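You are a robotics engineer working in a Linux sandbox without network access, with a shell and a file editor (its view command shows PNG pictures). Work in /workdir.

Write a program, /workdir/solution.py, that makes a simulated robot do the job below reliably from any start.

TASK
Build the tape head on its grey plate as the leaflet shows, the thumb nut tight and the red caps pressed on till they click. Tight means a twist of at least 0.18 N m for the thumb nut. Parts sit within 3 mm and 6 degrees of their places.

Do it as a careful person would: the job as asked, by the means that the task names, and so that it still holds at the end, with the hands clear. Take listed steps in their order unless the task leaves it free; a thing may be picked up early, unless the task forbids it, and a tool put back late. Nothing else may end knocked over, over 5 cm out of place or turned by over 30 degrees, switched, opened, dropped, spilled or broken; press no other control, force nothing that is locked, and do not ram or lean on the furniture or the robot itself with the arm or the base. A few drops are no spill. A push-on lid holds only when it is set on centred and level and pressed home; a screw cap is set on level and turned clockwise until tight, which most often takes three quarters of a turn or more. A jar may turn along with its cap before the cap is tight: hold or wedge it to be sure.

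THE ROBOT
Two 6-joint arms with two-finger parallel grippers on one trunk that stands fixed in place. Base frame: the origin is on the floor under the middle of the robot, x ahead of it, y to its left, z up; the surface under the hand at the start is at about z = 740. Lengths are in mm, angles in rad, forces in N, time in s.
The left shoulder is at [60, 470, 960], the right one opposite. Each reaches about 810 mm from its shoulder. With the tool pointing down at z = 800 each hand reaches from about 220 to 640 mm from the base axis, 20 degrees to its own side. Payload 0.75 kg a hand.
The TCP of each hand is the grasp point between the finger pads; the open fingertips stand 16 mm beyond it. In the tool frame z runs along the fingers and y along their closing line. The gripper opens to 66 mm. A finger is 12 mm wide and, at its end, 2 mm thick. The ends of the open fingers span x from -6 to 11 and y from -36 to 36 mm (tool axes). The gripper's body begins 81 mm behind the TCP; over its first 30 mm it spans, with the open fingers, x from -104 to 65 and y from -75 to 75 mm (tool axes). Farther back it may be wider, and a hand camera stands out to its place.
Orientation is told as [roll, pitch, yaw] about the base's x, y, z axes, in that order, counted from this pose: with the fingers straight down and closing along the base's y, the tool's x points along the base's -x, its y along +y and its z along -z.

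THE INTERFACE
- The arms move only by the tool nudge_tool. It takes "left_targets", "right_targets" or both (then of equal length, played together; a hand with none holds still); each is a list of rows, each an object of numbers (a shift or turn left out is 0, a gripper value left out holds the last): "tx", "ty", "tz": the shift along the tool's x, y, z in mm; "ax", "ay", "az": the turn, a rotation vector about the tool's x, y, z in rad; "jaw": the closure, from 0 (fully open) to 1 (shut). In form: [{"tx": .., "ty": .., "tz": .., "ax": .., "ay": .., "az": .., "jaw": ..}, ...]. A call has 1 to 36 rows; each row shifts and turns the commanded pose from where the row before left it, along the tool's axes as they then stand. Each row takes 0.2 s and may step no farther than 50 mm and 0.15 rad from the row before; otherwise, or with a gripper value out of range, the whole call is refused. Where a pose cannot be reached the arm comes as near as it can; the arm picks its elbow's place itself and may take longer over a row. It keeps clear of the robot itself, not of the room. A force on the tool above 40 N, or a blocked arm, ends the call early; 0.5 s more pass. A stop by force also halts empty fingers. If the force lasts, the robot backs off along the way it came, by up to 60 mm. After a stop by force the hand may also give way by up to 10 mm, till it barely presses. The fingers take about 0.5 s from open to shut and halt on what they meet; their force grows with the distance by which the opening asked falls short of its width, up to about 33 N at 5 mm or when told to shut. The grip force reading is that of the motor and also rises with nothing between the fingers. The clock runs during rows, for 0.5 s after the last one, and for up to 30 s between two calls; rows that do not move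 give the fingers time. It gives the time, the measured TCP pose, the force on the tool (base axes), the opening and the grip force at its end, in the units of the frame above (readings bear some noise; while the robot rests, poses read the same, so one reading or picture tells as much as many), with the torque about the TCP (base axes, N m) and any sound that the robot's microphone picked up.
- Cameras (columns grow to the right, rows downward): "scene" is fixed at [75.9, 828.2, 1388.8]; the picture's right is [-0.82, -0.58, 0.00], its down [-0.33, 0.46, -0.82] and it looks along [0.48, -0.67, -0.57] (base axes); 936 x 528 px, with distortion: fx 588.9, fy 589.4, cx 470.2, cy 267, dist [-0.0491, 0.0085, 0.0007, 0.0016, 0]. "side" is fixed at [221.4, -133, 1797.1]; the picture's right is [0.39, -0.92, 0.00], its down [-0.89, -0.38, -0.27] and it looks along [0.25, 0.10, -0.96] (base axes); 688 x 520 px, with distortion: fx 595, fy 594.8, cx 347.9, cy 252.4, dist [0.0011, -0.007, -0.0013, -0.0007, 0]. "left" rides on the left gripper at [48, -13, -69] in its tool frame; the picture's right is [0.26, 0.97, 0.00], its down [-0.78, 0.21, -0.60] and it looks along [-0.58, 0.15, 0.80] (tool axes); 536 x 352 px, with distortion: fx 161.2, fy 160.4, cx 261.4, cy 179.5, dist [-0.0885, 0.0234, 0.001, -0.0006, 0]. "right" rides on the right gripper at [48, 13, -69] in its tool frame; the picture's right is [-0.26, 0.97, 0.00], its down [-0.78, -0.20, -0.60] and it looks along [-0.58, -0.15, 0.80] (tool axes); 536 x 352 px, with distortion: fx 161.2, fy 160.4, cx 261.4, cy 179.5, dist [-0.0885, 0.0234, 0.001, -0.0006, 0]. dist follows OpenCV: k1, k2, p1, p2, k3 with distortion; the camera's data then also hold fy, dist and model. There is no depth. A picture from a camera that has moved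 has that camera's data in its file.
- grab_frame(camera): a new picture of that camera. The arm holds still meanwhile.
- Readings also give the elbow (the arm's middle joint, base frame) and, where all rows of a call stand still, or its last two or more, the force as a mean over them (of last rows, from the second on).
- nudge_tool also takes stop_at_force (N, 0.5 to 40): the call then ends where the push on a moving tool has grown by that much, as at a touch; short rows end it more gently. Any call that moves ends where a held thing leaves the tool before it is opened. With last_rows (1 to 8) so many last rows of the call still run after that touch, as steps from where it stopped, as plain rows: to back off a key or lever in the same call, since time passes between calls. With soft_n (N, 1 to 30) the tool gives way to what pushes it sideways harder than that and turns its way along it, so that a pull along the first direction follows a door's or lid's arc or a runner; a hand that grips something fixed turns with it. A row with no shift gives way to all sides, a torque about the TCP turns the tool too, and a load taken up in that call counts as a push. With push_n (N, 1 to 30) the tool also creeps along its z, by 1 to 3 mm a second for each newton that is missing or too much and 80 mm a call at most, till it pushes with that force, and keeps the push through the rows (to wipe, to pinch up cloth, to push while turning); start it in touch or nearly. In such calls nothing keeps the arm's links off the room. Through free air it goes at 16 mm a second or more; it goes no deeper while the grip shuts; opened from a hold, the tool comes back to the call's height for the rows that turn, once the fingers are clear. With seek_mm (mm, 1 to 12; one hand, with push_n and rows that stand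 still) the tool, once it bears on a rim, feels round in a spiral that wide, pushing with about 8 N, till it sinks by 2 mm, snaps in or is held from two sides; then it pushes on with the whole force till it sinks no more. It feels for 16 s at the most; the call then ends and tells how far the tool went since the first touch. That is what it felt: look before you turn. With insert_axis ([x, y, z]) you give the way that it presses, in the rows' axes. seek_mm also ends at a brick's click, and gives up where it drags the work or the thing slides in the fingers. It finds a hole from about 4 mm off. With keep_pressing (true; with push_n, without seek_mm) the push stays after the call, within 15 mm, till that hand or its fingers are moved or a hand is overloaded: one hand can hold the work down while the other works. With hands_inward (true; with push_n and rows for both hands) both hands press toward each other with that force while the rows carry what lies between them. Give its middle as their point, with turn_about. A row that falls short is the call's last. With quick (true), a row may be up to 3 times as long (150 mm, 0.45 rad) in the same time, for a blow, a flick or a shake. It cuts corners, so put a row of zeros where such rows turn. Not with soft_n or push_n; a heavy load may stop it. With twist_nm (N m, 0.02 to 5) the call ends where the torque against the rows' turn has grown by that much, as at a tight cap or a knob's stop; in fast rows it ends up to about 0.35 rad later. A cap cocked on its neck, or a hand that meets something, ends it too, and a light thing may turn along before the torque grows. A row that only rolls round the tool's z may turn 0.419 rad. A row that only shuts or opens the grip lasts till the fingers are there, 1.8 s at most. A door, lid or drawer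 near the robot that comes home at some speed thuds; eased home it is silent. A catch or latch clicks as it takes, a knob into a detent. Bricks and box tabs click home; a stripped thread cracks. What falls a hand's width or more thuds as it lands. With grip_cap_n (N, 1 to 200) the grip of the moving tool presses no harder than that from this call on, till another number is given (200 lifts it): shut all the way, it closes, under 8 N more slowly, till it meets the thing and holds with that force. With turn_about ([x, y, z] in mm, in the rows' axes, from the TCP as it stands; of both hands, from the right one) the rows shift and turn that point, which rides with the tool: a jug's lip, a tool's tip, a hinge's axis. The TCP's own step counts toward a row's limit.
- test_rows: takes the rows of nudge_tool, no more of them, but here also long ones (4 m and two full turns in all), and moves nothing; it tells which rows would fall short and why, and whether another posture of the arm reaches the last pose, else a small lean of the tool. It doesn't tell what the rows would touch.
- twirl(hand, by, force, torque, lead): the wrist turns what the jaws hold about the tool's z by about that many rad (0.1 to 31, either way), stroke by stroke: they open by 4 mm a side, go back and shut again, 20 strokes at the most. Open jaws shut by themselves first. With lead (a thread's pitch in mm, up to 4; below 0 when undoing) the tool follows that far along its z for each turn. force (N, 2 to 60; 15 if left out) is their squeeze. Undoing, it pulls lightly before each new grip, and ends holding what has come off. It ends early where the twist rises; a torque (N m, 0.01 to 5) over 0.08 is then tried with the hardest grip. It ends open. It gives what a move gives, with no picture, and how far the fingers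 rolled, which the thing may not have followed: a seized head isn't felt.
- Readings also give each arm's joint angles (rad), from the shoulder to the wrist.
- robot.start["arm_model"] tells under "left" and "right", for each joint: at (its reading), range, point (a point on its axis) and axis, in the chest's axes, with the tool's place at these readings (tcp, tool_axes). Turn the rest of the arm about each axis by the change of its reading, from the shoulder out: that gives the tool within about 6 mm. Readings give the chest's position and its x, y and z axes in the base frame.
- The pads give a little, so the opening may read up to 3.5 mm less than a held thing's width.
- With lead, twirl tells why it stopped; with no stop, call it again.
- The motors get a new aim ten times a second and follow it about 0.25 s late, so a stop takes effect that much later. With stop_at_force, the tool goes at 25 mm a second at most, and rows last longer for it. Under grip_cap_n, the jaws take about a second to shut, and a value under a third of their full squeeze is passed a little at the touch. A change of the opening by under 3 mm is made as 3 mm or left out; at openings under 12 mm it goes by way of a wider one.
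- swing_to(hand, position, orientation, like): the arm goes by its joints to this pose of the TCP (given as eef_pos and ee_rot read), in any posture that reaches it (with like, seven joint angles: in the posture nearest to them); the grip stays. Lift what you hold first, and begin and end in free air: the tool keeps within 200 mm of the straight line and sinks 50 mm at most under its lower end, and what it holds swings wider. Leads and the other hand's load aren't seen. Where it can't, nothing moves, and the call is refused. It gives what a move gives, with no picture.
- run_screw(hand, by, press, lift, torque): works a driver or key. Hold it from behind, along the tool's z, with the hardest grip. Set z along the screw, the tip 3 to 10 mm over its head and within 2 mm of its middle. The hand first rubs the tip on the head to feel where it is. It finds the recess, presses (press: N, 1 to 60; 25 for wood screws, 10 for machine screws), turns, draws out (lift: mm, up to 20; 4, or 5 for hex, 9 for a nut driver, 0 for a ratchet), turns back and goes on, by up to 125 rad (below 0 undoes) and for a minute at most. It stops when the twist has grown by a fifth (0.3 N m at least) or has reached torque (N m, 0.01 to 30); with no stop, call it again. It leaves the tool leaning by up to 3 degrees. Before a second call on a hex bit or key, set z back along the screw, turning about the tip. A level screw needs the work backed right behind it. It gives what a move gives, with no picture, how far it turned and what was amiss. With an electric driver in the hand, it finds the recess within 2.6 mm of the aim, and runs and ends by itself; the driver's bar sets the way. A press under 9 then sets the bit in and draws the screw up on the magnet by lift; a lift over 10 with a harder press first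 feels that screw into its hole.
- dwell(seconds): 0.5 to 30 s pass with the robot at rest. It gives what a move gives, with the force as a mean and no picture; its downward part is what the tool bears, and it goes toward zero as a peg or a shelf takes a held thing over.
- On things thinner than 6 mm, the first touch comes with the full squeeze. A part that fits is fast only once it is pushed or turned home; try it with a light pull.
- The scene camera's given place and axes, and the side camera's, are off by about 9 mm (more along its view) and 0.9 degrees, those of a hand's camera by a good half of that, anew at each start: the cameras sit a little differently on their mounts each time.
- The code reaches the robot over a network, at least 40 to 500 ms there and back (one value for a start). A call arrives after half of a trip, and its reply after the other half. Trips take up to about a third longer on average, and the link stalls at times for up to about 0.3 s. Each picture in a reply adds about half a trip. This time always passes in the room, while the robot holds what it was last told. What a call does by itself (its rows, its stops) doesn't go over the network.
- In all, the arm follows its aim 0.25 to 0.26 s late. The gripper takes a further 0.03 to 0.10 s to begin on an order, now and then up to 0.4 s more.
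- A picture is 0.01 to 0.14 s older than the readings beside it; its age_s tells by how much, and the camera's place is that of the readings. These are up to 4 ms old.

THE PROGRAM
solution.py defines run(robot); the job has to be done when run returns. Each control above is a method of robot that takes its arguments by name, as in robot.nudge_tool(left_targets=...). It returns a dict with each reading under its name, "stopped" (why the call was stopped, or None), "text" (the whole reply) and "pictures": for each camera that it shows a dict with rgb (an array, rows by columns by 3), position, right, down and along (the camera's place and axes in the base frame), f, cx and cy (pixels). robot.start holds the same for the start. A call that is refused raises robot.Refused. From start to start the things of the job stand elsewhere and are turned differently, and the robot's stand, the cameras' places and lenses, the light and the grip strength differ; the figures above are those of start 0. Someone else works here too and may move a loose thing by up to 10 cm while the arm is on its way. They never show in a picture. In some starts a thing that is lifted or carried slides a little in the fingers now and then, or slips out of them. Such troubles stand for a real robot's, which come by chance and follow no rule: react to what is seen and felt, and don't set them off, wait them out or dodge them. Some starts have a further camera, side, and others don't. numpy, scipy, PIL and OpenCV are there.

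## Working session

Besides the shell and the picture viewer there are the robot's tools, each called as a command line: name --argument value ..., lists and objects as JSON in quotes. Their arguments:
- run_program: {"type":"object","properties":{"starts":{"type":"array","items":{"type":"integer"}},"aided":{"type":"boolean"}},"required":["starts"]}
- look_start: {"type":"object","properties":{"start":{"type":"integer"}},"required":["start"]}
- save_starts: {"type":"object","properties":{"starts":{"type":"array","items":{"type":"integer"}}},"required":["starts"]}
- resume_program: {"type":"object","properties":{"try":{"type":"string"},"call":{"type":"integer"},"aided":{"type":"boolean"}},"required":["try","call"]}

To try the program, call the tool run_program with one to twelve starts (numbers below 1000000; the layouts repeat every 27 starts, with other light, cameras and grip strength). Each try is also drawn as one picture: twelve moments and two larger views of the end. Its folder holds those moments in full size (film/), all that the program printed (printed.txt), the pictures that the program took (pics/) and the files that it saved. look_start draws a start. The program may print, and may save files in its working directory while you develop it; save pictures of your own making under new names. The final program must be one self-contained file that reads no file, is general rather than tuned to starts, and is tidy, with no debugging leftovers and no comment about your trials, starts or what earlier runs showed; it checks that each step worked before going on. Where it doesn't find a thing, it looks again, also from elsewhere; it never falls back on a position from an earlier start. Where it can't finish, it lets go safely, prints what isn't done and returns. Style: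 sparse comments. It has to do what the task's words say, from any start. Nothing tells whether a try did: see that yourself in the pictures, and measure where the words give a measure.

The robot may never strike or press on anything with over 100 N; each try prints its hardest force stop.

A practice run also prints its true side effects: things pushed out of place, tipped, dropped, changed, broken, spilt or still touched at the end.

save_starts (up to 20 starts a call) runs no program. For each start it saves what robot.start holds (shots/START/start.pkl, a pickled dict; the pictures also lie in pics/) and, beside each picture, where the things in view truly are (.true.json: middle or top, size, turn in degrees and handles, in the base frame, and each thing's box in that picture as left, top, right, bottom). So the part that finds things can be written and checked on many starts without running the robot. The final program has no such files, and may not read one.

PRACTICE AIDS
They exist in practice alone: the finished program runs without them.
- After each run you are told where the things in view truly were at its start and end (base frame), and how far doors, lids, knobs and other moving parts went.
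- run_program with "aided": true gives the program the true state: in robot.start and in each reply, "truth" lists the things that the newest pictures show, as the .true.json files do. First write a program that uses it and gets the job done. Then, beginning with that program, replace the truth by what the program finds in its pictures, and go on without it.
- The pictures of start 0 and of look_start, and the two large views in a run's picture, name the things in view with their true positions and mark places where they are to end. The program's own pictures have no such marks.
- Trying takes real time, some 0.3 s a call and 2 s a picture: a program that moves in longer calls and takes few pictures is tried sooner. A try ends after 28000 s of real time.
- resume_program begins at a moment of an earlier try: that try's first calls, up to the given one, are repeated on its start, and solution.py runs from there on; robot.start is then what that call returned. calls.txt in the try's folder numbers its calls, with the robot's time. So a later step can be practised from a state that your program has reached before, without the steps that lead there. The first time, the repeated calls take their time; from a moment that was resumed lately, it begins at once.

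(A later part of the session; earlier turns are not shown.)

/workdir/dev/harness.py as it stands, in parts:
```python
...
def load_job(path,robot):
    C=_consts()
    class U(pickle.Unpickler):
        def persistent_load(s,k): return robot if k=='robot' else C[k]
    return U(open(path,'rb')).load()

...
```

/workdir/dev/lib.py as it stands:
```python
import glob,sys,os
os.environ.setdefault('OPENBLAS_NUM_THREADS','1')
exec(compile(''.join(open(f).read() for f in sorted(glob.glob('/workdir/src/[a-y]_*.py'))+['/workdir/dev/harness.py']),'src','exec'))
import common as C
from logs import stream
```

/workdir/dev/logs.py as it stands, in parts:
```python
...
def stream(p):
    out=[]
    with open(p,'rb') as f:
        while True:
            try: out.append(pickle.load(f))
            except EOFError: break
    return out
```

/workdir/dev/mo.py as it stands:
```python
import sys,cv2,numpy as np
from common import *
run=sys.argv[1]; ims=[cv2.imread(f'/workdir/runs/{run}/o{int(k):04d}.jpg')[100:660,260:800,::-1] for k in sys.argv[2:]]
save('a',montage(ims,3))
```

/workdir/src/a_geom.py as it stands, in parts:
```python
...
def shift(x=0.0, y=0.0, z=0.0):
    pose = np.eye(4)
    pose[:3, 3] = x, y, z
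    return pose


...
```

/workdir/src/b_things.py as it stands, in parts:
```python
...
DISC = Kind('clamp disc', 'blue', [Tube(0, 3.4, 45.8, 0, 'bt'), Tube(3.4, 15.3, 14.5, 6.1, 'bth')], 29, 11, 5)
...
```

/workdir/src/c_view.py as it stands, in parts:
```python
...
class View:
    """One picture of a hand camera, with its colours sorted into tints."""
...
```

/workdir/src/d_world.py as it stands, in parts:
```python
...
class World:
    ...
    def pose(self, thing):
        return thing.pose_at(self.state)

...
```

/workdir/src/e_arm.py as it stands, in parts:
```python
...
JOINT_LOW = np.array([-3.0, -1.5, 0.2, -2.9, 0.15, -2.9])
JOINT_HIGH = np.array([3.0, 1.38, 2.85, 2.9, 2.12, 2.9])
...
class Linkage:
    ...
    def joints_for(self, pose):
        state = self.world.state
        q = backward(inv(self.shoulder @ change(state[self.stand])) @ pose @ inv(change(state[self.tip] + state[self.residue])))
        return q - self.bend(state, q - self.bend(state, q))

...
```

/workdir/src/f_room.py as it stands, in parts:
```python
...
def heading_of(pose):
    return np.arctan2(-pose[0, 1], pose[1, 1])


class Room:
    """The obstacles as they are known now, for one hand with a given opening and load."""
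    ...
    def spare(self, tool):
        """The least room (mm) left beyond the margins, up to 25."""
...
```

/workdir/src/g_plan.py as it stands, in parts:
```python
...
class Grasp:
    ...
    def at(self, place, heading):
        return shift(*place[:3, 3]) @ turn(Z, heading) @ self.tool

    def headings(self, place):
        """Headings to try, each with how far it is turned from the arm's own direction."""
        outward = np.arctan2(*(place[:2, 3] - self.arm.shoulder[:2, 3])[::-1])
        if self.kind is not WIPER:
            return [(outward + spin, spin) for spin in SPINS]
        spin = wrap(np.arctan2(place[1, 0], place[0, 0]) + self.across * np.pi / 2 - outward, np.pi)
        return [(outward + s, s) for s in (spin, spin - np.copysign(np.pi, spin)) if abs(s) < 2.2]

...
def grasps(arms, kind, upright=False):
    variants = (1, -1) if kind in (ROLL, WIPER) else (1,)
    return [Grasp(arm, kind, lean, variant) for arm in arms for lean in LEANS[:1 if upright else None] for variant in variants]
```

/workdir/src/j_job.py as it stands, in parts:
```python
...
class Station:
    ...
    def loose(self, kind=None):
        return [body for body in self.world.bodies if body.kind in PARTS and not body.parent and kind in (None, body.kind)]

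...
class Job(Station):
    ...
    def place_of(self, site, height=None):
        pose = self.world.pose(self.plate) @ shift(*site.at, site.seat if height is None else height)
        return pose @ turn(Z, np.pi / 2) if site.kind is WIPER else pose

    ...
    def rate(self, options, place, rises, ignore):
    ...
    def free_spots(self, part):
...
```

```bash
cd /workdir; for s in 5 20; do echo == $s; grep 'PLAN\|TROUBLE\|BLOCK\|FORGET\|SLID\|seated\|CHECKP\|check\|<' runs/016_start$s/debug.txt | cut -c1-170; done
```

```text
== 5
CHECKPOINT 19 brake ring t 41.4 36.8
PLAN brake ring 3.390229254489671 left 0.7 False -0.6444441440195368 None -0.13623029941492426
seated [-0.   -0.05 -0.47  0.07  0.01 -0.  ] (np.float64(35.04227668310057), np.float64(0.8494161939538887))
CHECKPOINT 52 reel hub t 93.9 36.8
PLAN reel hub 0.17261371375096848 left 0.0 False 0.004113928545437786 None -0.7364488352143419
seated [-0.3   0.1  -0.23 -0.36 -1.17 -0.  ] (np.float64(86.21168355030629), np.float64(0.8027957135705764))
CHECKPOINT 87 tape roll t 144.7 36.8
PLAN tape roll 0.9585779326834398 left 0.0 False -0.5245366058925488 None -0.7364708572077919
seated [-0.03  0.29 -0.23 -1.9  -0.85 -0.  ] (np.float64(110.9819031910978), np.float64(0.31991188190090913))
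CHECKPOINT 120 clamp disc t 188.1 36.8
PLAN clamp disc 1.838002833626677 right 0.7 False 1.1368473496048628 None 1.0144128141396809
FORGET felt wiper [ 517.39 -188.29]
seated [ 0.01 -0.09  0.42  0.64 -0.31 -0.  ] (np.float64(71.12072483804327), np.float64(0.5279358653469514))
CHECKPOINT 153 spacer sleeve t 193.9 242.7
PLAN spacer sleeve 2.3624075001837364 right 0.7 False 1.297513696651062 None 1.014228044195099
FORGET felt wiper [ 505.7  -121.53]
BLOCKED
seated [ 0.06 -0.07  0.04  0.2   0.16 -0.  ] (np.float64(17.08898844612609), np.float64(0.40287193808820715))
CHECKPOINT 194 thumb nut t 193.9 297.3
PLAN thumb nut 1.7140645243697514 right 0.0 False 0.6840785553470823 [311.2 -30. ] 1.2020419085722114
FORGET red cap [329.19  22.97]
PLAN thumb nut 0.15361736018666783 left 0.0 False -1.1042320088892645 None -0.7348113661700427
BLOCKED
   <322 nudge_tool> stopped in row 19 (left hand): the torque grew by the amount asked; the commanded pose is now the measured one
check 0.12942213715123663 0.06954060227898948 29.1
check 0.10206698821199697 0.06954060227898948 28.9
check -0.0038532883646976573 0.06954060227898948 28.6
check 0.1027914244823529 0.06954060227898948 28.3
check 0.22010328191288156 0.06954060227898948 28.3
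check 0.2133419126418117 0.06954060227898948 28.3
check 0.3543219647932899 0.06954060227898948 28.3
check 0.25281666491231125 0.06954060227898948 28.3
seated [ 0.01 -0.07 -0.25  0.5  -0.06  0.  ] (np.float64(36.0382142972862), np.float64(0.5819047691390008))
CHECKPOINT 342 pinch roller t 525.8 334.3
PLAN pinch roller 0.2872478584712293 right 0.3 False 1.1832503551602285 None 0.9679448204105526
FORGET felt wiper [ 517.41 -187.62]
seated [-0.03  0.05 -0.22  0.08 -0.09 -0.  ] (np.float64(81.08372366838783), np.float64(0.7705857252520374))
CHECKPOINT 378 guide roller t 533.4 580.9
PLAN guide roller 1.2389335162293476 left 0.45 False -1.2171613688370546 None -0.4981891848607836
FORGET felt wiper [ 516.82 -188.4 ]
seated [ 0.02 -0.03  0.84 -0.04  0.03 -0.  ] (np.float64(60.12262339219423), np.float64(0.43807406466888243))
CHECKPOINT 415 guide roller t 638.1 588.0
PLAN guide roller 0.762601428099141 right 0.3 False 1.3432730796048888 None 0.8260804760290009
FORGET felt wiper [ 517.68 -188.66]
seated [ 0.1  -0.13  1.36  1.36  0.14 -0.  ] (np.float64(56.84820991578843), np.float64(0.7766563949263441))
CHECKPOINT 449 red cap t 643.8 691.7
PLAN red cap 1.1040297255165143 right 0.3 False 0.9212524134743897 None 0.9681062231634276
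   <475 nudge_tool> heard: snap
seated [-0.04  0.02 -0.36 -0.04 -0.09  0.  ] (np.float64(46.36803548821006), np.float64(0.342359773131362))
CHECKPOINT 480 red cap t 643.8 729.7
PLAN red cap 1.9685514346194828 right 0.6 False 1.1674357498528662 None 1.0406454594174865
FORGET felt wiper [ 518.17 -189.31]
   <509 nudge_tool> heard: snap
seated [-0.    0.   -0.09  0.04 -0.08  0.  ] (np.float64(33.58321098334186), np.float64(0.49178376316650346))
CHECKPOINT 514 red cap t 643.8 773.7
PLAN red cap 1.9300207467556585 right 0.45 False 1.672446489573613 None 0.6761552638212456
FORGET felt wiper [ 518.66 -186.22]
SLID
FORGET felt wiper [ 527.59 -181.72]
BLOCKED
seated [ 0.    0.02  0.58 -0.03  0.   -0.  ] (np.float64(30.64895348358767), np.float64(0.5357171090746412))
CHECKPOINT 561 felt wiper t 643.8 833.2
PLAN felt wiper 1.1388073208462666 right 0.3 True 0.7895363423701619 None -0.007257196816590761
FORGET felt wiper [ 522.65 -183.91]
TROUBLE Retry('it is not where it was')
PLAN felt wiper 1.0769213262900157 right 0.3 True 0.7145056619604608 None -0.0072986645468574585
seated [ 0.23 -0.07 -0.44  0.52  2.02  0.  ] (np.float64(56.41783920995714), np.float64(0.5178496278090013))
== 20
FORGET pinch roller [411.71 -70.54]
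FORGET felt wiper [345.34 199.97]
FORGET pinch roller [411.25 -70.33]
CHECKPOINT 41 brake ring t 93.0 102.1
PLAN brake ring 1.8086950635899848 left 0.0 False 0.1145958767405594 None -0.5831583486024454
FORGET pinch roller [411.51 -71.53]
seated [-0.05  0.03 -0.9  -0.04 -0.1   0.  ] (np.float64(43.65493253750237), np.float64(0.7157669761846709))
CHECKPOINT 76 reel hub t 160.2 112.3
PLAN reel hub 0.17260428919725002 left 0.0 False -0.27671942780423536 None -0.5831764485576817
   <88 nudge_tool> stopped in row 4 (left hand): the held thing left the tool; the commanded pose is now the measured one
TROUBLE Stopped('stopped in row 4 (left hand): the held thing left the tool; the commanded pose is now the measured one')
FORGET reel hub [441.36 361.93]
PLAN reel hub 0.1726043359518685 left 0.0 False -0.27689566606382804 None -0.5831533126951296
seated [-0.1  -0.03 -0.23 -0.6  -1.57  0.  ] (np.float64(75.04427550748231), np.float64(0.6789963895277891))
CHECKPOINT 126 tape roll t 227.0 112.3
PLAN tape roll 0.9518088660735597 left 0.3 False 0.2706156000112373 None -0.7331336881592545
FORGET pinch roller [411.34 -71.68]
seated [ 0.06  0.29  0.14 -1.39 -1.28  0.  ] (np.float64(113.46266197684005), np.float64(0.6431633387390862))
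CHECKPOINT 156 clamp disc t 268.8 112.3
PLAN clamp disc 1.74002117475326 right 0.3 False 0.45376500702638994 [364.3  60. ] 1.1996003696652455
PLAN clamp disc 0.09247475543927093 left 0.15 False -0.9313102494431607 None -0.43412316822564234
FORGET pinch roller [411.02 -72.09]
seated [ 0.03 -0.09  1.13 -0.19 -0.46 -0.  ] (np.float64(94.16978623735812), np.float64(0.766638563590372))
CHECKPOINT 212 spacer sleeve t 357.8 314.5
PLAN spacer sleeve 2.5583387603586862 right 0.0 False 0.6151598635561137 [353.6 -75. ] 0.9316027336225531
SLID
PLAN spacer sleeve 1.4960205459144555 left 0.3 False -1.0729778276296436 None -0.7348960640593528
FORGET pinch roller [411.07 -72.1 ]
SLID
seated [ 0.02  0.01 -0.24  0.04  0.1  -0.  ] (np.float64(26.04210756924096), np.float64(0.7725792332855719))
CHECKPOINT 265 thumb nut t 442.0 400.0
PLAN thumb nut 1.9416312649236995 right 0.3 False 0.9928343334113312 [357.7  60. ] 1.209016223626484
PLAN thumb nut 0.061651242778468666 left 0.0 False -0.9447304882600279 None -0.5846668072587763
FORGET pinch roller [410.71 -72.11]
   <387 nudge_tool> stopped in row 18 (left hand): the torque grew by the amount asked; the commanded pose is now the measured one
FORGET pinch roller [410.72 -72.26]
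check 0.11767804388782249 0.06454813052864586 28.4
check 0.19576991360980747 0.06454813052864586 28.2
check 0.1699383597860788 0.06454813052864586 28.2
check 0.20350319067533149 0.06454813052864586 28.2
check 0.2883762172548162 0.06454813052864586 28.2
check 0.27836474448631 0.06454813052864586 28.2
seated [ 0.01 -0.   -0.99  0.03  0.08 -0.  ] (np.float64(38.4), np.float64(0.625))
CHECKPOINT 405 pinch roller t 661.8 484.9
PLAN pinch roller 0.7571209852975753 left 0.45 False -0.6959777216489049 None -0.4911913638650672
seated [ 0.09  0.12  0.22 -0.7  -0.27  0.  ] (np.float64(76.9791937697782), np.float64(0.8042908380841477))
CHECKPOINT 441 guide roller t 724.8 682.2
PLAN guide roller 0.4277773207346446 left 0.3 False -0.9952913184095186 None -0.5202336202561424
seated [-0.   -0.09  0.29  0.42 -0.24 -0.  ] (np.float64(58.56264991353958), np.float64(0.7532221042847366))
CHECKPOINT 473 guide roller t 768.3 682.2
PLAN guide roller 1.1878530765735085 right 0.6 False -0.19694342676217858 None 0.8252963939115667
FORGET red cap [ 431.95 -195.53]
seated [ 0.07 -0.04  0.23  0.31  0.59  0.  ] (np.float64(68.66041732930172), np.float64(0.47486997764635636))
CHECKPOINT 508 red cap t 774.3 819.9
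PLAN red cap 2.252459827363981 right 0.6 False -0.08937097438211716 None 0.8012451561318934
SLID
   <537 nudge_tool> heard: snap
seated [-0.03  0.   -0.3   0.04 -0.22 -0.  ] (np.float64(50.415305356322946), np.float64(0.43958531048835925))
CHECKPOINT 542 red cap t 774.3 865.2
PLAN red cap 2.5675627347386474 right 0.0 False 0.4261436927670574 [351.4 -45. ] 0.9697682999614379
FORGET red cap [ 436.97 -196.23]
PLAN red cap 0.99858667032521 left 0.3 False -1.0552378586029345 None -0.5199985190223709
   <595 nudge_tool> heard: snap
seated [ 0.02 -0.03 -0.31  0.02 -0.03  0.  ] (np.float64(47.183164115513264), np.float64(0.7345675731701402))
CHECKPOINT 600 red cap t 951.4 907.9
PLAN red cap 2.1387036458432114 right 0.6 False -0.16454072347375093 None 0.8253954318215733
SLID
   <628 nudge_tool> heard: snap
seated [-0.    0.02 -0.23 -0.02 -0.15  0.  ] (np.float64(48.87614069615571), np.float64(0.6125986782895101))
CHECKPOINT 633 felt wiper t 957.9 999.9
PLAN felt wiper 1.493108106358326 left 0.3 False 0.380825285825828 None -1.580297019223428
BLOCKED
seated [ 0.06 -0.03 -0.91  0.33  0.43  0.  ] (np.float64(77.06818170400243), np.float64(0.7452307691791079))
```

```bash
cd /workdir; awk '/CHECKPOINT 514/,0' runs/016_start5/debug.txt | grep -v 'try \|score' | cut -c1-200 | head -90
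```

```text
CHECKPOINT 514 red cap t 643.8 773.7
PLAN red cap 1.9300207467556585 right 0.45 False 1.672446489573613 None 0.6761552638212456
517 look right [-0.35  0.2  -0.17  0.24 -0.79 -1.96] plate:21/0.56 leaflet:26/0.48 roller:28/0.31 hub:8/0.19 roll:13/0.60 nut:15/0.02 roller:5/0.17 cap:44/0.53 disc:16/0.17 cap:4/0.14 cap:15/0.26 wipe
520 look right [ 0.08  0.24 -0.08 -0.14 -0.5  -0.49] plate:14/0.51 leaflet:18/0.04 roller:37/0.52 hub:8/0.39 roll:14/0.55 nut:6/0.54 roller:12/0.19 cap:48/0.36 disc:17/0.15 cap:5/0.41 cap:16/0.42 wipe
FORGET felt wiper [ 518.66 -186.22]
   load [(0, np.float64(0.0)), (10, np.float64(0.28))]
SLID
528 look right [-0.07 -0.01 -0.07  0.27 -0.18 -0.42] plate:16/0.45 leaflet:13/0.44 roller:31/0.39 hub:3/0.24 roll:7/0.72 nut:6/0.56 cap:25/0.33 disc:14/0.14 cap:18/0.45
     held [ 2.4  -0.01  3.52  0.11 -9.96 -0.01] w 17.2 [ 325.04 -256.5   772.69] [([329.0, -253.0, 773.0], 3), ([477.0, 50.0, 810.0], 0), ([399.0, 26.0, 810.0], 0)]
   load [(10, np.float64(0.36)), (12, np.float64(0.45))]
530 look right [-0.27 -0.09  0.33  0.55 -0.02  0.27] plate:143/0.59 leaflet:47/0.80 roller:90/0.64 hub:35/0.41 roll:40/0.50 nut:9/0.66 roller:58/0.51 roller:38/0.51 cap:26/0.45 disc:56/0.48 cap:7/0.58
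     held [  2.3   -0.03   3.38   0.31 -23.83  -0.03] w 17.2 [462.63 -22.8  828.96] [([463.0, -18.0, 830.0], 3), ([477.0, 50.0, 810.0], 0), ([399.0, 26.0, 810.0], 0)]
FORGET felt wiper [ 527.59 -181.72]
   load [(7, np.float64(0.23)), (8, np.float64(0.27))]
534 look right [ 0.09  0.14 -0.18  0.45  0.44  0.13] plate:126/0.49 leaflet:48/0.58 roller:94/0.63 hub:33/0.40 roll:40/0.44 nut:15/0.71 roller:51/0.56 roller:41/0.43 cap:26/0.27 disc:59/0.50 cap:53/0.
     held [  2.3   -0.03   3.38   0.31 -23.81  -0.03] w 17.2 [469.67 -25.51 820.87] [([470.0, -20.0, 822.0], 3), ([477.0, 50.0, 810.0], 0), ([399.0, 26.0, 810.0], 0)]
aligned [ 0.14  0.58  0.39  1.06 -4.2 ]
69.0 [-0.52  0.06  1.39  0.56  0.9 ] [-1.4 -1.8  4.8]
66.0 [-0.01  0.53  4.07 -2.99 -0.35] [1.  0.  6.1]
BLOCKED
   load [(10, np.float64(0.33)), (10, np.float64(0.37))]
544 look right [ 0.06 -0.02 -0.06  0.34  0.27 -0.06] plate:132/0.59 leaflet:49/0.79 roller:93/0.59 hub:35/0.39 roll:41/0.46 nut:17/0.72 roller:57/0.44 roller:39/0.36 cap:25/0.33 disc:64/0.49 cap:8/0.5
     held [  2.32  -0.04   3.35   0.4  -26.63  -0.03] w 17.0 [470.64 -24.9  823.84] [([471.0, -20.0, 825.0], 3), ([477.0, 50.0, 810.0], 0), ([399.0, 26.0, 810.0], 0)]
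aligned [-0.01 -0.87 -0.57 -0.93  2.28]
69.0 [ 0.69 -0.49  0.73 -3.03 -0.1 ] [-7.5 -7.7  4.4]
66.0 [ 1.06  0.42  0.86 -5.23  1.14] [-3.6 -3.6  3.6]
63 [ 1.11  0.49  1.86 -3.56 -0.36] [0.1 0.8 5.1]
61.5 [ 1.5   1.05  3.26 -5.96 -3.17] [2.3 2.9 8.5]
6 64.82142447079805 [6.7 7.7 1. ]
11 64.58526522034478 [9.  9.6 6.9]
16 64.320660694273 [10.4 11.8 17.3]
21 64.17902666172564 [ 0.1  0.6 25.2]
26 64.16975546032845 [-3.8 -4.7 28.3]
561 look right [-0.09  0.05  0.17  0.35 -0.24 -0.52] plate:113/0.53 leaflet:51/0.62 wall:6/0.00 roller:81/0.69 hub:38/0.34 roll:47/0.47 roller:52/0.62 roller:38/0.46 cap:31/0.54 disc:61/0.49 cap:5/0.5
seated [ 0.    0.02  0.58 -0.03  0.   -0.  ] (np.float64(30.64895348358767), np.float64(0.5357171090746412))
CHECKPOINT 561 felt wiper t 643.8 833.2
564 look right [ 0.07 -0.08 -0.2  -0.69 -0.58 -0.09] plate:50/0.33 leaflet:43/0.61 wall:13/0.03 roller:44/0.40
   align -3
PLAN felt wiper 1.1388073208462666 right 0.3 True 0.7895363423701619 None -0.007257196816590761
567 look right [-0.06 -0.42  0.04  0.27  0.35  0.33] plate:59/0.18 leaflet:50/0.48 wall:9/0.00 roller:30/0.28 hub:14/0.00 roll:0/0.00 roller:36/0.33 disc:11/0.78 wiper:89/0.47
570 look right [ 0.23 -0.15  0.02 -0.32  0.09 -0.21] plate:44/0.02 leaflet:25/0.63 wall:9/0.00 hub:7/0.00 roller:38/0.48 wiper:102/0.24
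FORGET felt wiper [ 522.65 -183.91]
TROUBLE Retry('it is not where it was')
572 look right [-0.25 -0.12  0.11  0.03 -0.43  0.17] plate:65/0.39 leaflet:72/0.50 wall:12/0.04 roller:59/0.24 hub:16/0.00 roll:0/0.00 nut:8/0.46 roller:41/0.41 roller:15/0.32 cap:25/0.48 disc:35/0.45
PLAN felt wiper 1.0769213262900157 right 0.3 True 0.7145056619604608 None -0.0072986645468574585
575 look right [ 0.1   0.08  0.24  0.31  0.32 -0.25] plate:60/0.16 leaflet:51/0.53 wall:10/0.00 roller:26/0.26 hub:15/0.00 roll:0/0.00 roller:39/0.30 disc:23/0.30 wiper:88/0.62
578 look right [-0.08 -0.35  0.06 -0.51 -0.31  0.38] plate:44/0.02 leaflet:25/0.63 wall:8/0.00 hub:10/0.13 roller:31/0.52 wiper:103/0.63
   load [(28, np.float64(0.21)), (31, np.float64(0.34))]
586 look right [ 0.09  0.03  0.04 -0.08  0.38 -0.4 ] plate:65/0.26 leaflet:37/0.48 wall:8/0.00 hub:11/0.22 roll:0/0.00 roller:62/0.34 roller:10/0.27 cap:30/0.30 disc:18/0.37 cap:26/0.35 wiper:75/0.26
     held [0. 0. 0. 0. 0. 0.] w 13.0 [ 518.48 -186.58  781.18] [([522.0, -180.0, 782.0], 2)]
   load [(28, np.float64(0.32)), (28, np.float64(0.37))]
588 look right [ 0.43 -0.14 -0.03  1.03  1.29 -0.41] plate:84/0.39 leaflet:15/0.72 roller:80/0.70 hub:40/0.19 roll:21/0.25 nut:12/0.75 roller:7/0.54 disc:58/0.46 cap:51/0.53 wiper:75/0.31
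     held [-0.1   0.56 -0.36 -2.54 -1.74 -0.09] w 13.0 [390.76 -31.76 807.99] [([392.0, -26.0, 808.0], 1)]
   load [(35, np.float64(0.48)), (45, np.float64(0.55))]
592 look right [-0.09  0.02 -0.18 -0.5   0.21 -0.64] plate:75/0.32 leaflet:13/0.67 roller:87/0.62 hub:34/0.09 roll:12/0.49 disc:51/0.59 cap:27/0.36 wiper:76/0.46
     held [-0.15  0.19 -0.38 -7.75 -3.07  0.09] w 13.0 [392.27 -31.87 790.09] [([394.0, -26.0, 790.0], 1)]
aligned [ 0.41  0.16  0.34  0.14 -0.08]
24.3 [-0.19 -0.32  1.48 -3.29 -2.24] [0.  1.  3.6]
21.3 [ 0.24  1.4   1.82 -1.14 -7.01] [ -7.4 -11.1   2.2]
17.3 [-0.35  0.7   1.63 -4.87 -3.6 ] [-2.1 -1.3  3.3]
14 [ 0.17  1.07  2.28 -3.77 -6.26] [-7.5 -9.8  2.5]
12.5 [ 0.42  1.63  3.   -2.31 -5.93] [-5.5 -8.9  3. ]
604 look right [ 0.17  0.14  0.01 -0.16 -0.04 -0.42] plate:88/0.41 leaflet:41/0.80 roller:83/0.58 hub:38/0.19 roll:12/0.41 nut:13/0.60 roller:35/0.64 roller:10/0.70 cap:23/0.35 disc:40/0.47 cap:52/0.4
seated [ 0.23 -0.07 -0.44  0.52  2.02  0.  ] (np.float64(56.41783920995714), np.float64(0.5178496278090013))
The tape head is built.
```

View /workdir/runs/016_start5/film.png

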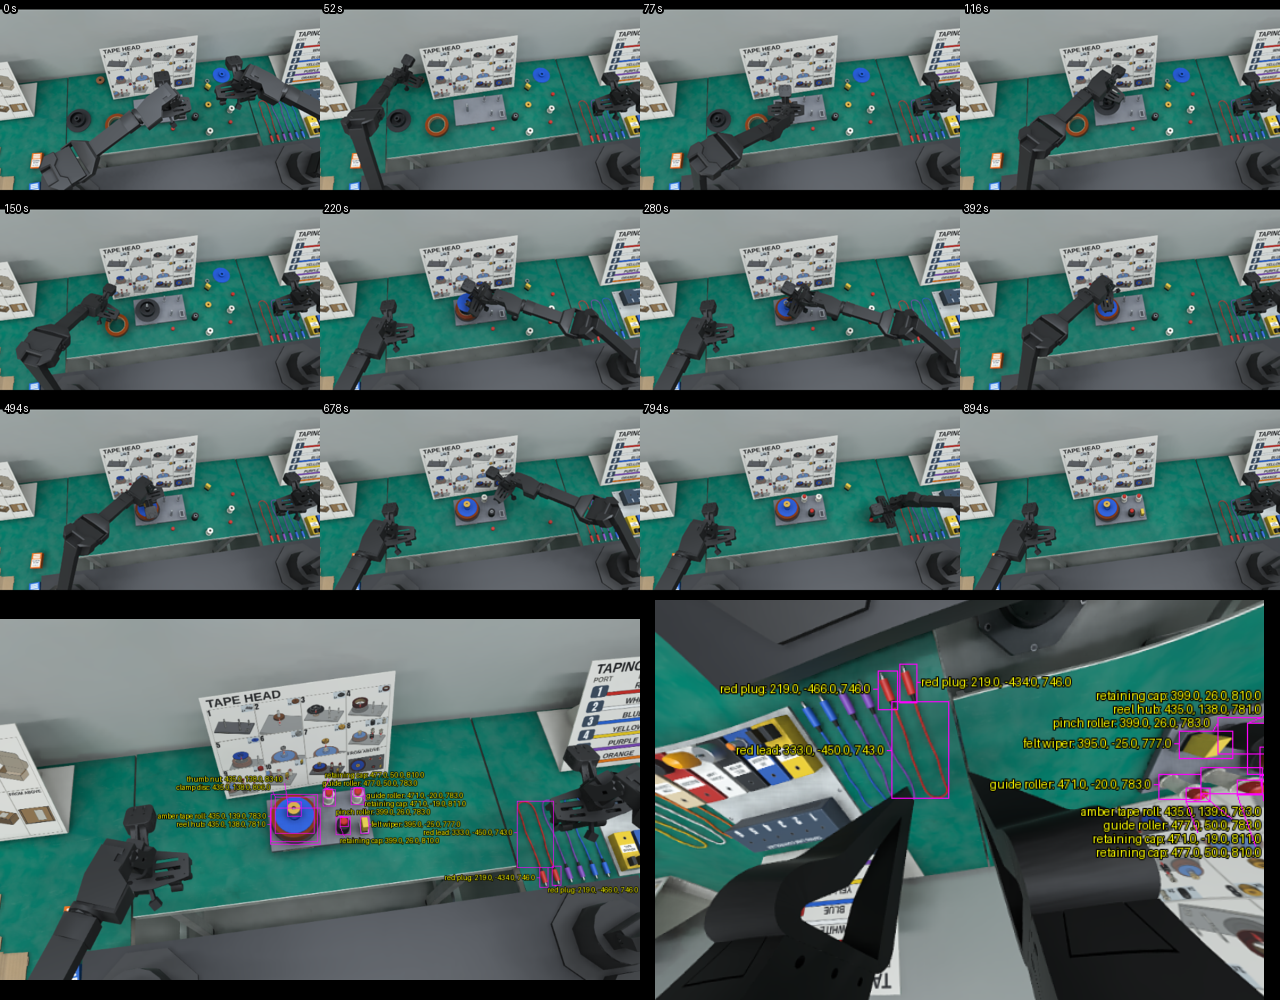

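```bash
cd /workdir/dev; python3 mo.py 016_start5 520 528 534 561 578 592; python3 - <<'E'
import cv2
cv2.imwrite('/workdir/v/b.png',cv2.imread('/workdir/runs/016_start5/o0534.jpg'))
E
```

```text
(no output)
```

View /workdir/v/a.png

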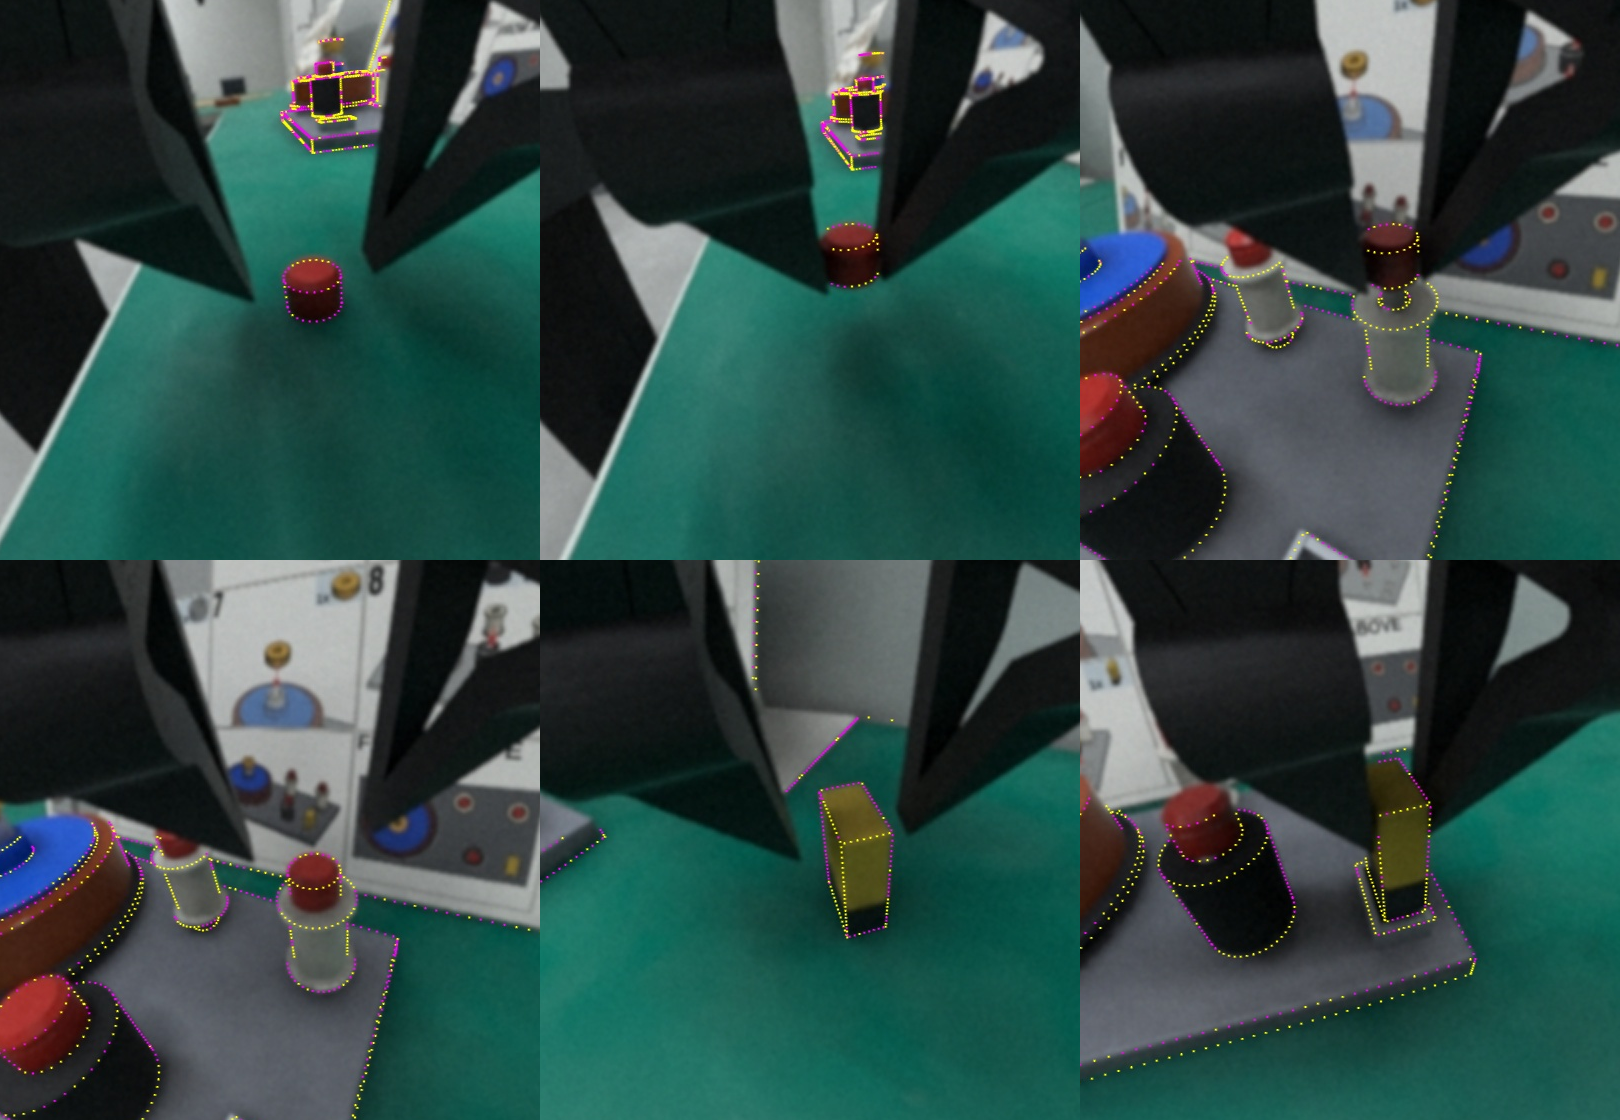

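```bash
cd /workdir/dev; cat logs.py; cat common.py | head -50; cat > t25.py <<'E'
from lib import *
import glob
for run in sorted(glob.glob('/workdir/runs/015_*')):
    for n,k,r in stream(os.path.basename(run)):
        if n=='start':
            out=[]
            for cam in ('left','right'):
                p=r['pictures'][cam]; rgb=np.asarray(p['rgb'],np.float32); v=View(p)
                g=v.rgb.mean(2); gr=np.hypot(*np.gradient(g)); rng=cv2.dilate(g,np.ones((9,9)))-cv2.erode(g,np.ones((9,9)))
                top=(gr>=cv2.dilate(gr,np.ones((3,3))))&(rng>50)
                b=v.tints['bench']>0.99
                noise=np.median(np.abs(np.gradient(v.rgb,axis=1)[b]),0)*1.48
                out.append('%s bench %3.0f white %3.0f sharp %.3f p99 %.1f noise %s'%(cam,np.percentile(v.rgb[...,1][b],60),np.percentile(g,98),np.percentile(gr[top]/rng[top],70),np.percentile(gr,99),noise))
            print(run[-8:],' | '.join(out))
        break
E
python3 t25.py
```

```text
import pickle
def stream(p):
    out=[]
    with open(p,'rb') as f:
        while True:
            try: out.append(pickle.load(f))
            except EOFError: break
    return out
import json,pickle,numpy as np
def truth(s):
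    out={}
    for c in ['scene','side','left','right']:
        try: T=json.load(open(f'/workdir/shots/{s}/pics/000_{c}.true.json'))['things']
        except FileNotFoundError: continue
        for t in T:
            out[(t['name'],tuple(t['centre']))]=t
    return list(out.values())
def start(s): return pickle.load(open(f'/workdir/shots/{s}/start.pkl','rb'))
import cv2
def project(pic,P):
    P=np.asarray(P,float); d=P-np.asarray(pic['position'])
    x=d@np.asarray(pic['right']); y=d@np.asarray(pic['down']); z=d@np.asarray(pic['along'])
    x=x/z;y=y/z; r2=x*x+y*y; k1,k2,p1,p2,k3=pic['dist']
    k=1+k1*r2+k2*r2*r2+k3*r2**3
    return np.stack([pic['f']*(x*k+2*p1*x*y+p2*(r2+2*x*x))+pic['cx'],pic['fy']*(y*k+p1*(r2+2*y*y)+2*p2*x*y)+pic['cy']],-1)
def ortho(pic,o,u,v,w,h):
    jj,ii=np.meshgrid(np.arange(w),np.arange(h))
    P=np.asarray(o,float)+jj[...,None]*np.asarray(u,float)+ii[...,None]*np.asarray(v,float)
    m=project(pic,P).astype(np.float32)
    return cv2.remap(pic['rgb'],m[...,0],m[...,1],cv2.INTER_CUBIC)
def save(n,im): cv2.imwrite('/workdir/v/'+n+'.png',im[...,::-1])
def montage(ims,n):
    ims=list(ims)
    while len(ims)%n: ims.append(np.zeros_like(ims[0]))
    return np.vstack([np.hstack(ims[i:i+n]) for i in range(0,len(ims),n)])
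def load(path):
    p=json.load(open(path+'.json')); p={k:(np.array(v) if isinstance(v,list) else v) for k,v in p.items()}
    p['rgb']=cv2.imread(path+'.png')[...,::-1].copy(); return p
def shots(run):
    L=pickle.load(open(f'/workdir/runs/{run}/log.pkl','rb')); out=[]; last=None
    for n,k,r in L:
        if 'time_s' in r: last=r
        if n=='grab_frame':
            h=k['camera']; p=dict(r['pictures'][h]); p['hand']=h; p['read']=last; p['truth']=r.get('truth'); out.append(p)
    return out
def virt(p,target,size,mmpp):
    "view of the picture looking straight at target, upright, mmpp at the target's distance"
    t=np.array(target,float); d=t-p['position']; d/=np.linalg.norm(d)
    u=np.cross(d,[0,0,1.]); u/=np.linalg.norm(u); v=np.cross(d,u)
    return ortho(p,t-(u+v)*size*mmpp/2,u*mmpp,v*mmpp,size,size)Traceback (most recent call last):
  File "/workdir/dev/t25.py", line 4, in <module>
    for n,k,r in stream(os.path.basename(run)):
                 ~~~~~~^^^^^^^^^^^^^^^^^^^^^^^
  File "/workdir/dev/logs.py", line 4, in stream
    with open(p,'rb') as f:
         ~~~~^^^^^^^^
FileNotFoundError: [Errno 2] No such file or directory: '015_start0'
```

```bash
cd /workdir/dev; cat > t26.py <<'E'
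from lib import *
class R: Refused=KeyError
J,_=load_job('/workdir/runs/016_start0/job125.pkl',R())
W=J.world
for b in W.bodies: print(b.kind.name,W.pose(b)[:3,3],round(heading_of(W.pose(b)),2),round(b.belief,1))
part=J.loose(DISC)[0]; here=W.pose(part)
for g in grasps(J.arms[1:],DISC):
    room=Room(W,g.arm,g.opening,ignore=[part])
    row=[]
    for h,s in sorted(g.headings(here),key=lambda x:x[1]):
        tools=[shift(z=r)@g.at(here,h) for r in (0,45)]
        q=np.array([g.arm.joints_for(t) for t in tools])
        bad=np.any(q < JOINT_LOW + (0, 0, 0.22, 0, 0.07, 0),0) | np.any(q > JOINT_HIGH - 0.05,0)
        row.append('j%d'%np.argmax(bad) if bad.any() else '%.0f'%min(room.spare(t) for t in tools))
    print(g.lean,' '.join('%4s'%x for x in row))
E
python3 t26.py
```

```text
Traceback (most recent call last):
  File "/workdir/dev/t26.py", line 3, in <module>
    J,_=load_job('/workdir/runs/016_start0/job125.pkl',R())
        ~~~~~~~~^^^^^^^^^^^^^^^^^^^^^^^^^^^^^^^^^^^^^^^^^^^
  File "src", line 1418, in load_job
AttributeError: Can't get attribute 'Refused' on <module '__main__' from '/workdir/dev/t26.py'>
```

```bash
cd /workdir/dev; sed -i "s#stream(os.path.basename(run))#stream(run+'/log.pkl')#" t25.py; python3 t25.py; cat >> lib.py <<'E'

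class Refused(Exception): pass
class Dummy: Refused=Refused
def job(run,n): return load_job(f'/workdir/runs/{run}/job{n}.pkl',Dummy())[0]
E
sed -i 's/^class R:.*//; s/^J,_=.*/J=job("016_start0",125)/' t26.py; python3 t26.py
```

```text
5_start0 left bench 149 white 242 sharp 0.418 p99 54.5 noise [2.02 1.1  1.07] | right bench 114 white 187 sharp 0.444 p99 53.0 noise [1.24 0.78 0.77]
_start11 left bench 119 white 206 sharp 0.315 p99 32.8 noise [1.63 1.21 1.16] | right bench 124 white 219 sharp 0.444 p99 60.3 noise [1.18 0.71 0.68]
_start12 left bench 116 white 203 sharp 0.349 p99 39.3 noise [1.15 0.8  0.77] | right bench 108 white 189 sharp 0.410 p99 48.6 noise [1.53 1.11 1.08]
5_start2 left bench 124 white 199 sharp 0.348 p99 37.6 noise [1.62 1.   0.99] | right bench 136 white 224 sharp 0.355 p99 45.3 noise [1.18 0.68 0.68]
_start20 left bench 121 white 205 sharp 0.374 p99 42.9 noise [1.98 1.42 1.38] | right bench 122 white 206 sharp 0.352 p99 45.9 noise [1.53 1.26 1.2 ]
_start22 left bench 161 white 254 sharp 0.364 p99 52.0 noise [1.84 1.27 1.28] | right bench 150 white 233 sharp 0.324 p99 44.1 noise [1.34 1.08 1.11]
_start24 left bench 137 white 233 sharp 0.401 p99 55.3 noise [1.61 1.34 1.3 ] | right bench 137 white 244 sharp 0.423 p99 58.9 noise [1.4  0.93 0.87]
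_start26 left bench 152 white 247 sharp 0.415 p99 60.0 noise [1.72 1.06 1.03] | right bench 150 white 244 sharp 0.440 p99 65.8 noise [1.7  0.88 0.85]
_start33 left bench 130 white 221 sharp 0.374 p99 48.0 noise [1.27 0.71 0.71] | right bench 145 white 236 sharp 0.400 p99 53.8 noise [1.42 1.22 1.2 ]
_start41 left bench 123 white 213 sharp 0.449 p99 59.7 noise [1.27 0.83 0.82] | right bench 113 white 206 sharp 0.453 p99 60.5 noise [1.17 0.97 0.93]
_start48 left bench 123 white 224 sharp 0.376 p99 51.4 noise [1.38 1.05 1.02] | right bench 107 white 197 sharp 0.347 p99 44.7 noise [1.36 1.3  1.28]
5_start5 left bench  92 white 158 sharp 0.427 p99 40.9 noise [1.39 1.02 1.  ] | right bench 117 white 200 sharp 0.329 p99 38.5 noise [1.4  1.12 1.1 ]
plate [539.27  78.23   0.  ] -0.0 2
leaflet [642.61  78.87   0.28] -0.0 2
wall [788.58  92.8   -0.17] -0.0 0.1
guide roller [488.39 -93.9   -0.  ] 0.0 2
guide roller [574.55 -93.23  -0.  ] 0.0 2
reel hub [539.23 138.35  23.61] -0.0 2
tape roll [538.92 138.35  27.06] -0.0 2
red cap [406.29 121.42  -0.  ] 0.0 1.7
red cap [419.98 -48.31  -0.  ] 0.0 2
brake ring [539.5  138.21  13.51] -0.0 2
felt wiper [ 478.74 -191.19    0.  ] 1.45 2
thumb nut [ 479.24 -242.43   -0.  ] 0.0 2
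clamp disc [ 688.17 -219.74    0.  ] 0.0 1.4
red cap [ 657.59 -301.76   -0.  ] -0.0 1.4
spacer sleeve [ 603.51 -336.61   -0.  ] 0.0 1.4
pinch roller [ 534.49 -148.44   -0.  ] -0.0 2
0.0   j1   j1   j1   j1   j1   j1   j1   j1   j1   j1   j1   j1   j1   j1   j1   j1   j1   j1   j1   j1   j1
0.15   j1   j1   j1   j1   j1   j1   j1   j1   j1   j1   j1   j1   j1   j1   j1   j1   j1   j1   j1   j1   j1
0.3   j1   j1   j1   j1   j1   j1   j1   j1   j1   j1   j1   j1   j1   j1   j1   j1   j1   j1   j1   j1   j1
0.45   j1   j1   j1   j1   j1   j1   j1   j1   j1    9   15   22   j1   j1   j1   j1   j1   j1   j1   j1   j1
0.6   j1   j1   j1   j1   j1   j1   j1    6    8   16   21   17   13    9   j1   j1   j1   j1   j1   j1   j1
0.7   j1   j1   j1   j1   j1   j1    2    5   13   16   16   13    7    2   -0   j1   j1   j1   j1   j1   j1
0.8   j1   j1   j1   j1   j1   j1    1    6    6   j4   j4   j4    3   -4   -7   j1   j1   j1   j1   j1   j1
0.9   j1   j1   j1   j1   j1   j1   -3   -3   -3   j4   j3   j4   -3   -8  -14   j1   j1   j1   j1   j1   j1
```

```bash
cd /workdir/dev; cat > t26.py <<'E'
from lib import *
J=job("016_start0",125)
W=J.world; print(J.front)
part=J.loose(DISC)[0]; here=W.pose(part); site=J.sites[3]; lift=site.entry-site.seat
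options=grasps(J.arms,DISC)
f=lambda d:[(g.arm.name[0],g.lean,round(c,2),round(h,2)) for g,(c,h) in d.items()]
picks=dict(J.rate(options,here,(0,45),[part])); print(f(picks))
ends=dict(J.rate(options,J.place_of(site),(0,lift/2+5,lift+20),[part])); print(f(ends))
for place in J.free_spots(part):
    print(place[:2,3],f(dict(J.rate({*picks,*ends},place,(0,45),[part]))))
E
python3 t26.py; cat sweep.py
```

```text
363.0
[('r', 0.45, np.float64(0.81), np.float64(0.38)), ('r', 0.6, np.float64(0.5), np.float64(0.68)), ('r', 0.7, np.float64(0.77), np.float64(0.08)), ('r', 0.8, np.float64(1.16), np.float64(-0.07))]
[('l', 0.15, np.float64(0.42), np.float64(-0.46)), ('l', 0.3, np.float64(0.09), np.float64(-0.76)), ('l', 0.45, np.float64(0.16), np.float64(-0.76)), ('l', 0.6, np.float64(0.46), np.float64(-1.06)), ('l', 0.7, np.float64(0.61), np.float64(-1.21)), ('l', 0.8, np.float64(0.75), np.float64(-0.01)), ('l', 0.9, np.float64(0.86), np.float64(-0.01))]
[446.8 285. ] [('l', 0.3, np.float64(0.41), np.float64(0.15)), ('l', 0.6, np.float64(0.64), np.float64(0.35)), ('l', 0.7, np.float64(0.63), np.float64(0.15)), ('l', 0.8, np.float64(0.99), np.float64(0.0)), ('l', 0.45, np.float64(0.58), np.float64(0.35)), ('l', 0.15, np.float64(0.04), np.float64(-0.45))]
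[ 434.8 -135. ] [('r', 0.8, np.float64(1.1), np.float64(0.13)), ('r', 0.6, np.float64(0.66), np.float64(-0.07)), ('r', 0.45, np.float64(0.54), np.float64(-0.07)), ('r', 0.7, np.float64(0.72), np.float64(-0.07))]
[482.8 285. ] [('l', 0.3, np.float64(0.29), np.float64(0.04)), ('l', 0.6, np.float64(0.62), np.float64(0.39)), ('l', 0.7, np.float64(0.65), np.float64(0.19)), ('l', 0.8, np.float64(1.01), np.float64(0.19)), ('l', 0.45, np.float64(0.53), np.float64(0.39)), ('l', 0.15, np.float64(0.0), np.float64(-0.41))]
[518.8 285. ] [('l', 0.3, np.float64(0.16), np.float64(-0.23)), ('l', 0.6, np.float64(0.61), np.float64(-1.18)), ('l', 0.7, np.float64(0.66), np.float64(0.22)), ('l', 0.8, np.float64(1.02), np.float64(0.22)), ('l', 0.45, np.float64(0.45), np.float64(0.22)), ('l', 0.15, 0.0, np.float64(-0.38))]
[446.8 330. ] [('l', 0.3, np.float64(0.48), np.float64(0.25)), ('l', 0.6, np.float64(0.65), np.float64(0.45)), ('l', 0.7, np.float64(0.63), np.float64(0.25)), ('l', 0.8, np.float64(0.96), np.float64(0.1)), ('l', 0.45, np.float64(0.62), np.float64(0.45)), ('l', 0.15, np.float64(0.08), np.float64(-0.35))]
[554.8 285. ] [('l', 0.3, np.float64(0.06), np.float64(-0.36)), ('l', 0.6, np.float64(0.59), np.float64(-1.16)), ('l', 0.7, np.float64(0.68), np.float64(-0.96)), ('l', 0.8, np.float64(1.05), np.float64(-0.96)), ('l', 0.45, np.float64(0.38), np.float64(-0.96)), ('l', 0.15, 0.0, np.float64(-0.36))]
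[422.8 255. ] [('l', 0.3, np.float64(0.44), np.float64(0.07)), ('l', 0.6, np.float64(0.65), np.float64(0.27)), ('l', 0.7, np.float64(0.63), np.float64(0.07)), ('l', 0.8, np.float64(0.98), np.float64(-0.08)), ('l', 0.45, np.float64(0.6), np.float64(0.27)), ('l', 0.15, np.float64(0.05), np.float64(-0.53))]
[482.8 330. ] [('l', 0.3, np.float64(0.35), np.float64(0.13)), ('l', 0.6, np.float64(0.63), np.float64(0.48)), ('l', 0.7, np.float64(0.64), np.float64(0.28)), ('l', 0.8, np.float64(1.0), np.float64(0.28)), ('l', 0.45, np.float64(0.55), np.float64(0.48)), ('l', 0.15, np.float64(0.01), np.float64(-0.32))]
from lib import *
class Still:
    def __init__(s,start): s.start=start
def layout(s):
    T=[t for k in (s,s+27) if k<40 for t in C.truth(k)]; out=[]
    for t in T:
        if not any(u['name']==t['name'] and norm(np.subtract(u['centre'],t['centre']))<9 for u in out): out.append(t)
    return out
def build(s,far=None):
    T=layout(s); J=Job(Still(C.start(s))); W=J.world
    for t in T:
        if t['name'] in NAMES:
            k=NAMES[t['name']]; yaw=np.radians(t['yaw']) if k is WIPER else 0
            b=W.add(k,shift(*t['centre'][:2])@turn(Z,yaw),np.full(6,.1))
            if k is PLATE: J.plate=b
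    if not J.plate: return None
    c=W.pose(J.plate)[:3,3]; L=[t for t in T if t['name']=='leaflet' and 0<t['centre'][1]<250]
    t=L[0] if L else dict(centre=c+(160,0,0),yaw=-90)
    W.add(LEAFLET,shift(*t['centre'][:2])@turn(Z,np.radians(t['yaw']+90))@shift(-72.5),np.full(6,.1))
    W.add(WALL,shift(c[0]+248),np.full(6,.1)); J.front=c[0]-180
    return J
def go(J,a,goal,load=None,opening=66):
    q=a.joints_for(goal); r=Room(J.world,a,opening,load,ignore=[b for b in J.world.bodies if getattr(b,'gone',0)]).route(a.q,q); a.q=q
    return '-' if r is None else str(len(r))
def sweep(s):
    J=build(s)
    if not J: print(s,'no plate'); return
    W=J.world; out=[]; act=None
    for a in J.arms: a.q=a.joints_for(J.home(a))
    for site in J.sites:
        for _ in range(3):
            plans=[(J.plan(p,site),p) for p in J.loose(site.kind)]
            if not plans: out.append(f'{site.kind.name} missing'); break
            pl,part=min(plans,key=lambda x:x[0][0])
            if not np.isfinite(pl[0]): out.append(f'!!{site.kind.name} NOPLAN {W.pose(part)[:2,3]}'); W.put(part,J.place_of(site),np.full(6,.1),J.plate); site.part=part; break
            cost,g,h,spot,h2=pl; a=g.arm; t=''
            if act not in(None,a): t+=go(J,act,J.home(act))+','
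            act=a
            t+=go(J,a,shift(z=45)@g.at(W.pose(part),h),None,g.opening)
            a.q=a.joints_for(shift(z=20)@g.at(W.pose(part),h)); part.gone=1
            load=(part.kind,inv(g.tool))
            dest=J.place_of(site,site.entry) if spot is None else spot
            t+=','+go(J,a,shift(z=20)@g.at(dest,h2),load,g.width); part.gone=0
            if cost>3.2 or '-' in t: out.append(f'{"!!" if "-" in t else ""}{site.kind.name.split()[-1]}:{cost:.1f}{a.name[0]}{g.lean}{"R" if spot is not None else ""}[{t}]')
            if spot is None: W.put(part,J.place_of(site),np.full(6,.1),J.plate); site.part=part; break
            W.put(part,spot,np.full(6,.1)); a.q=a.joints_for(shift(z=45)@g.at(dest,h2))
    print(s,W.pose(J.plate)[:2,3],' '.join(out),flush=True)
if __name__=='__main__':
    for s in eval(sys.argv[1]): sweep(s)
```

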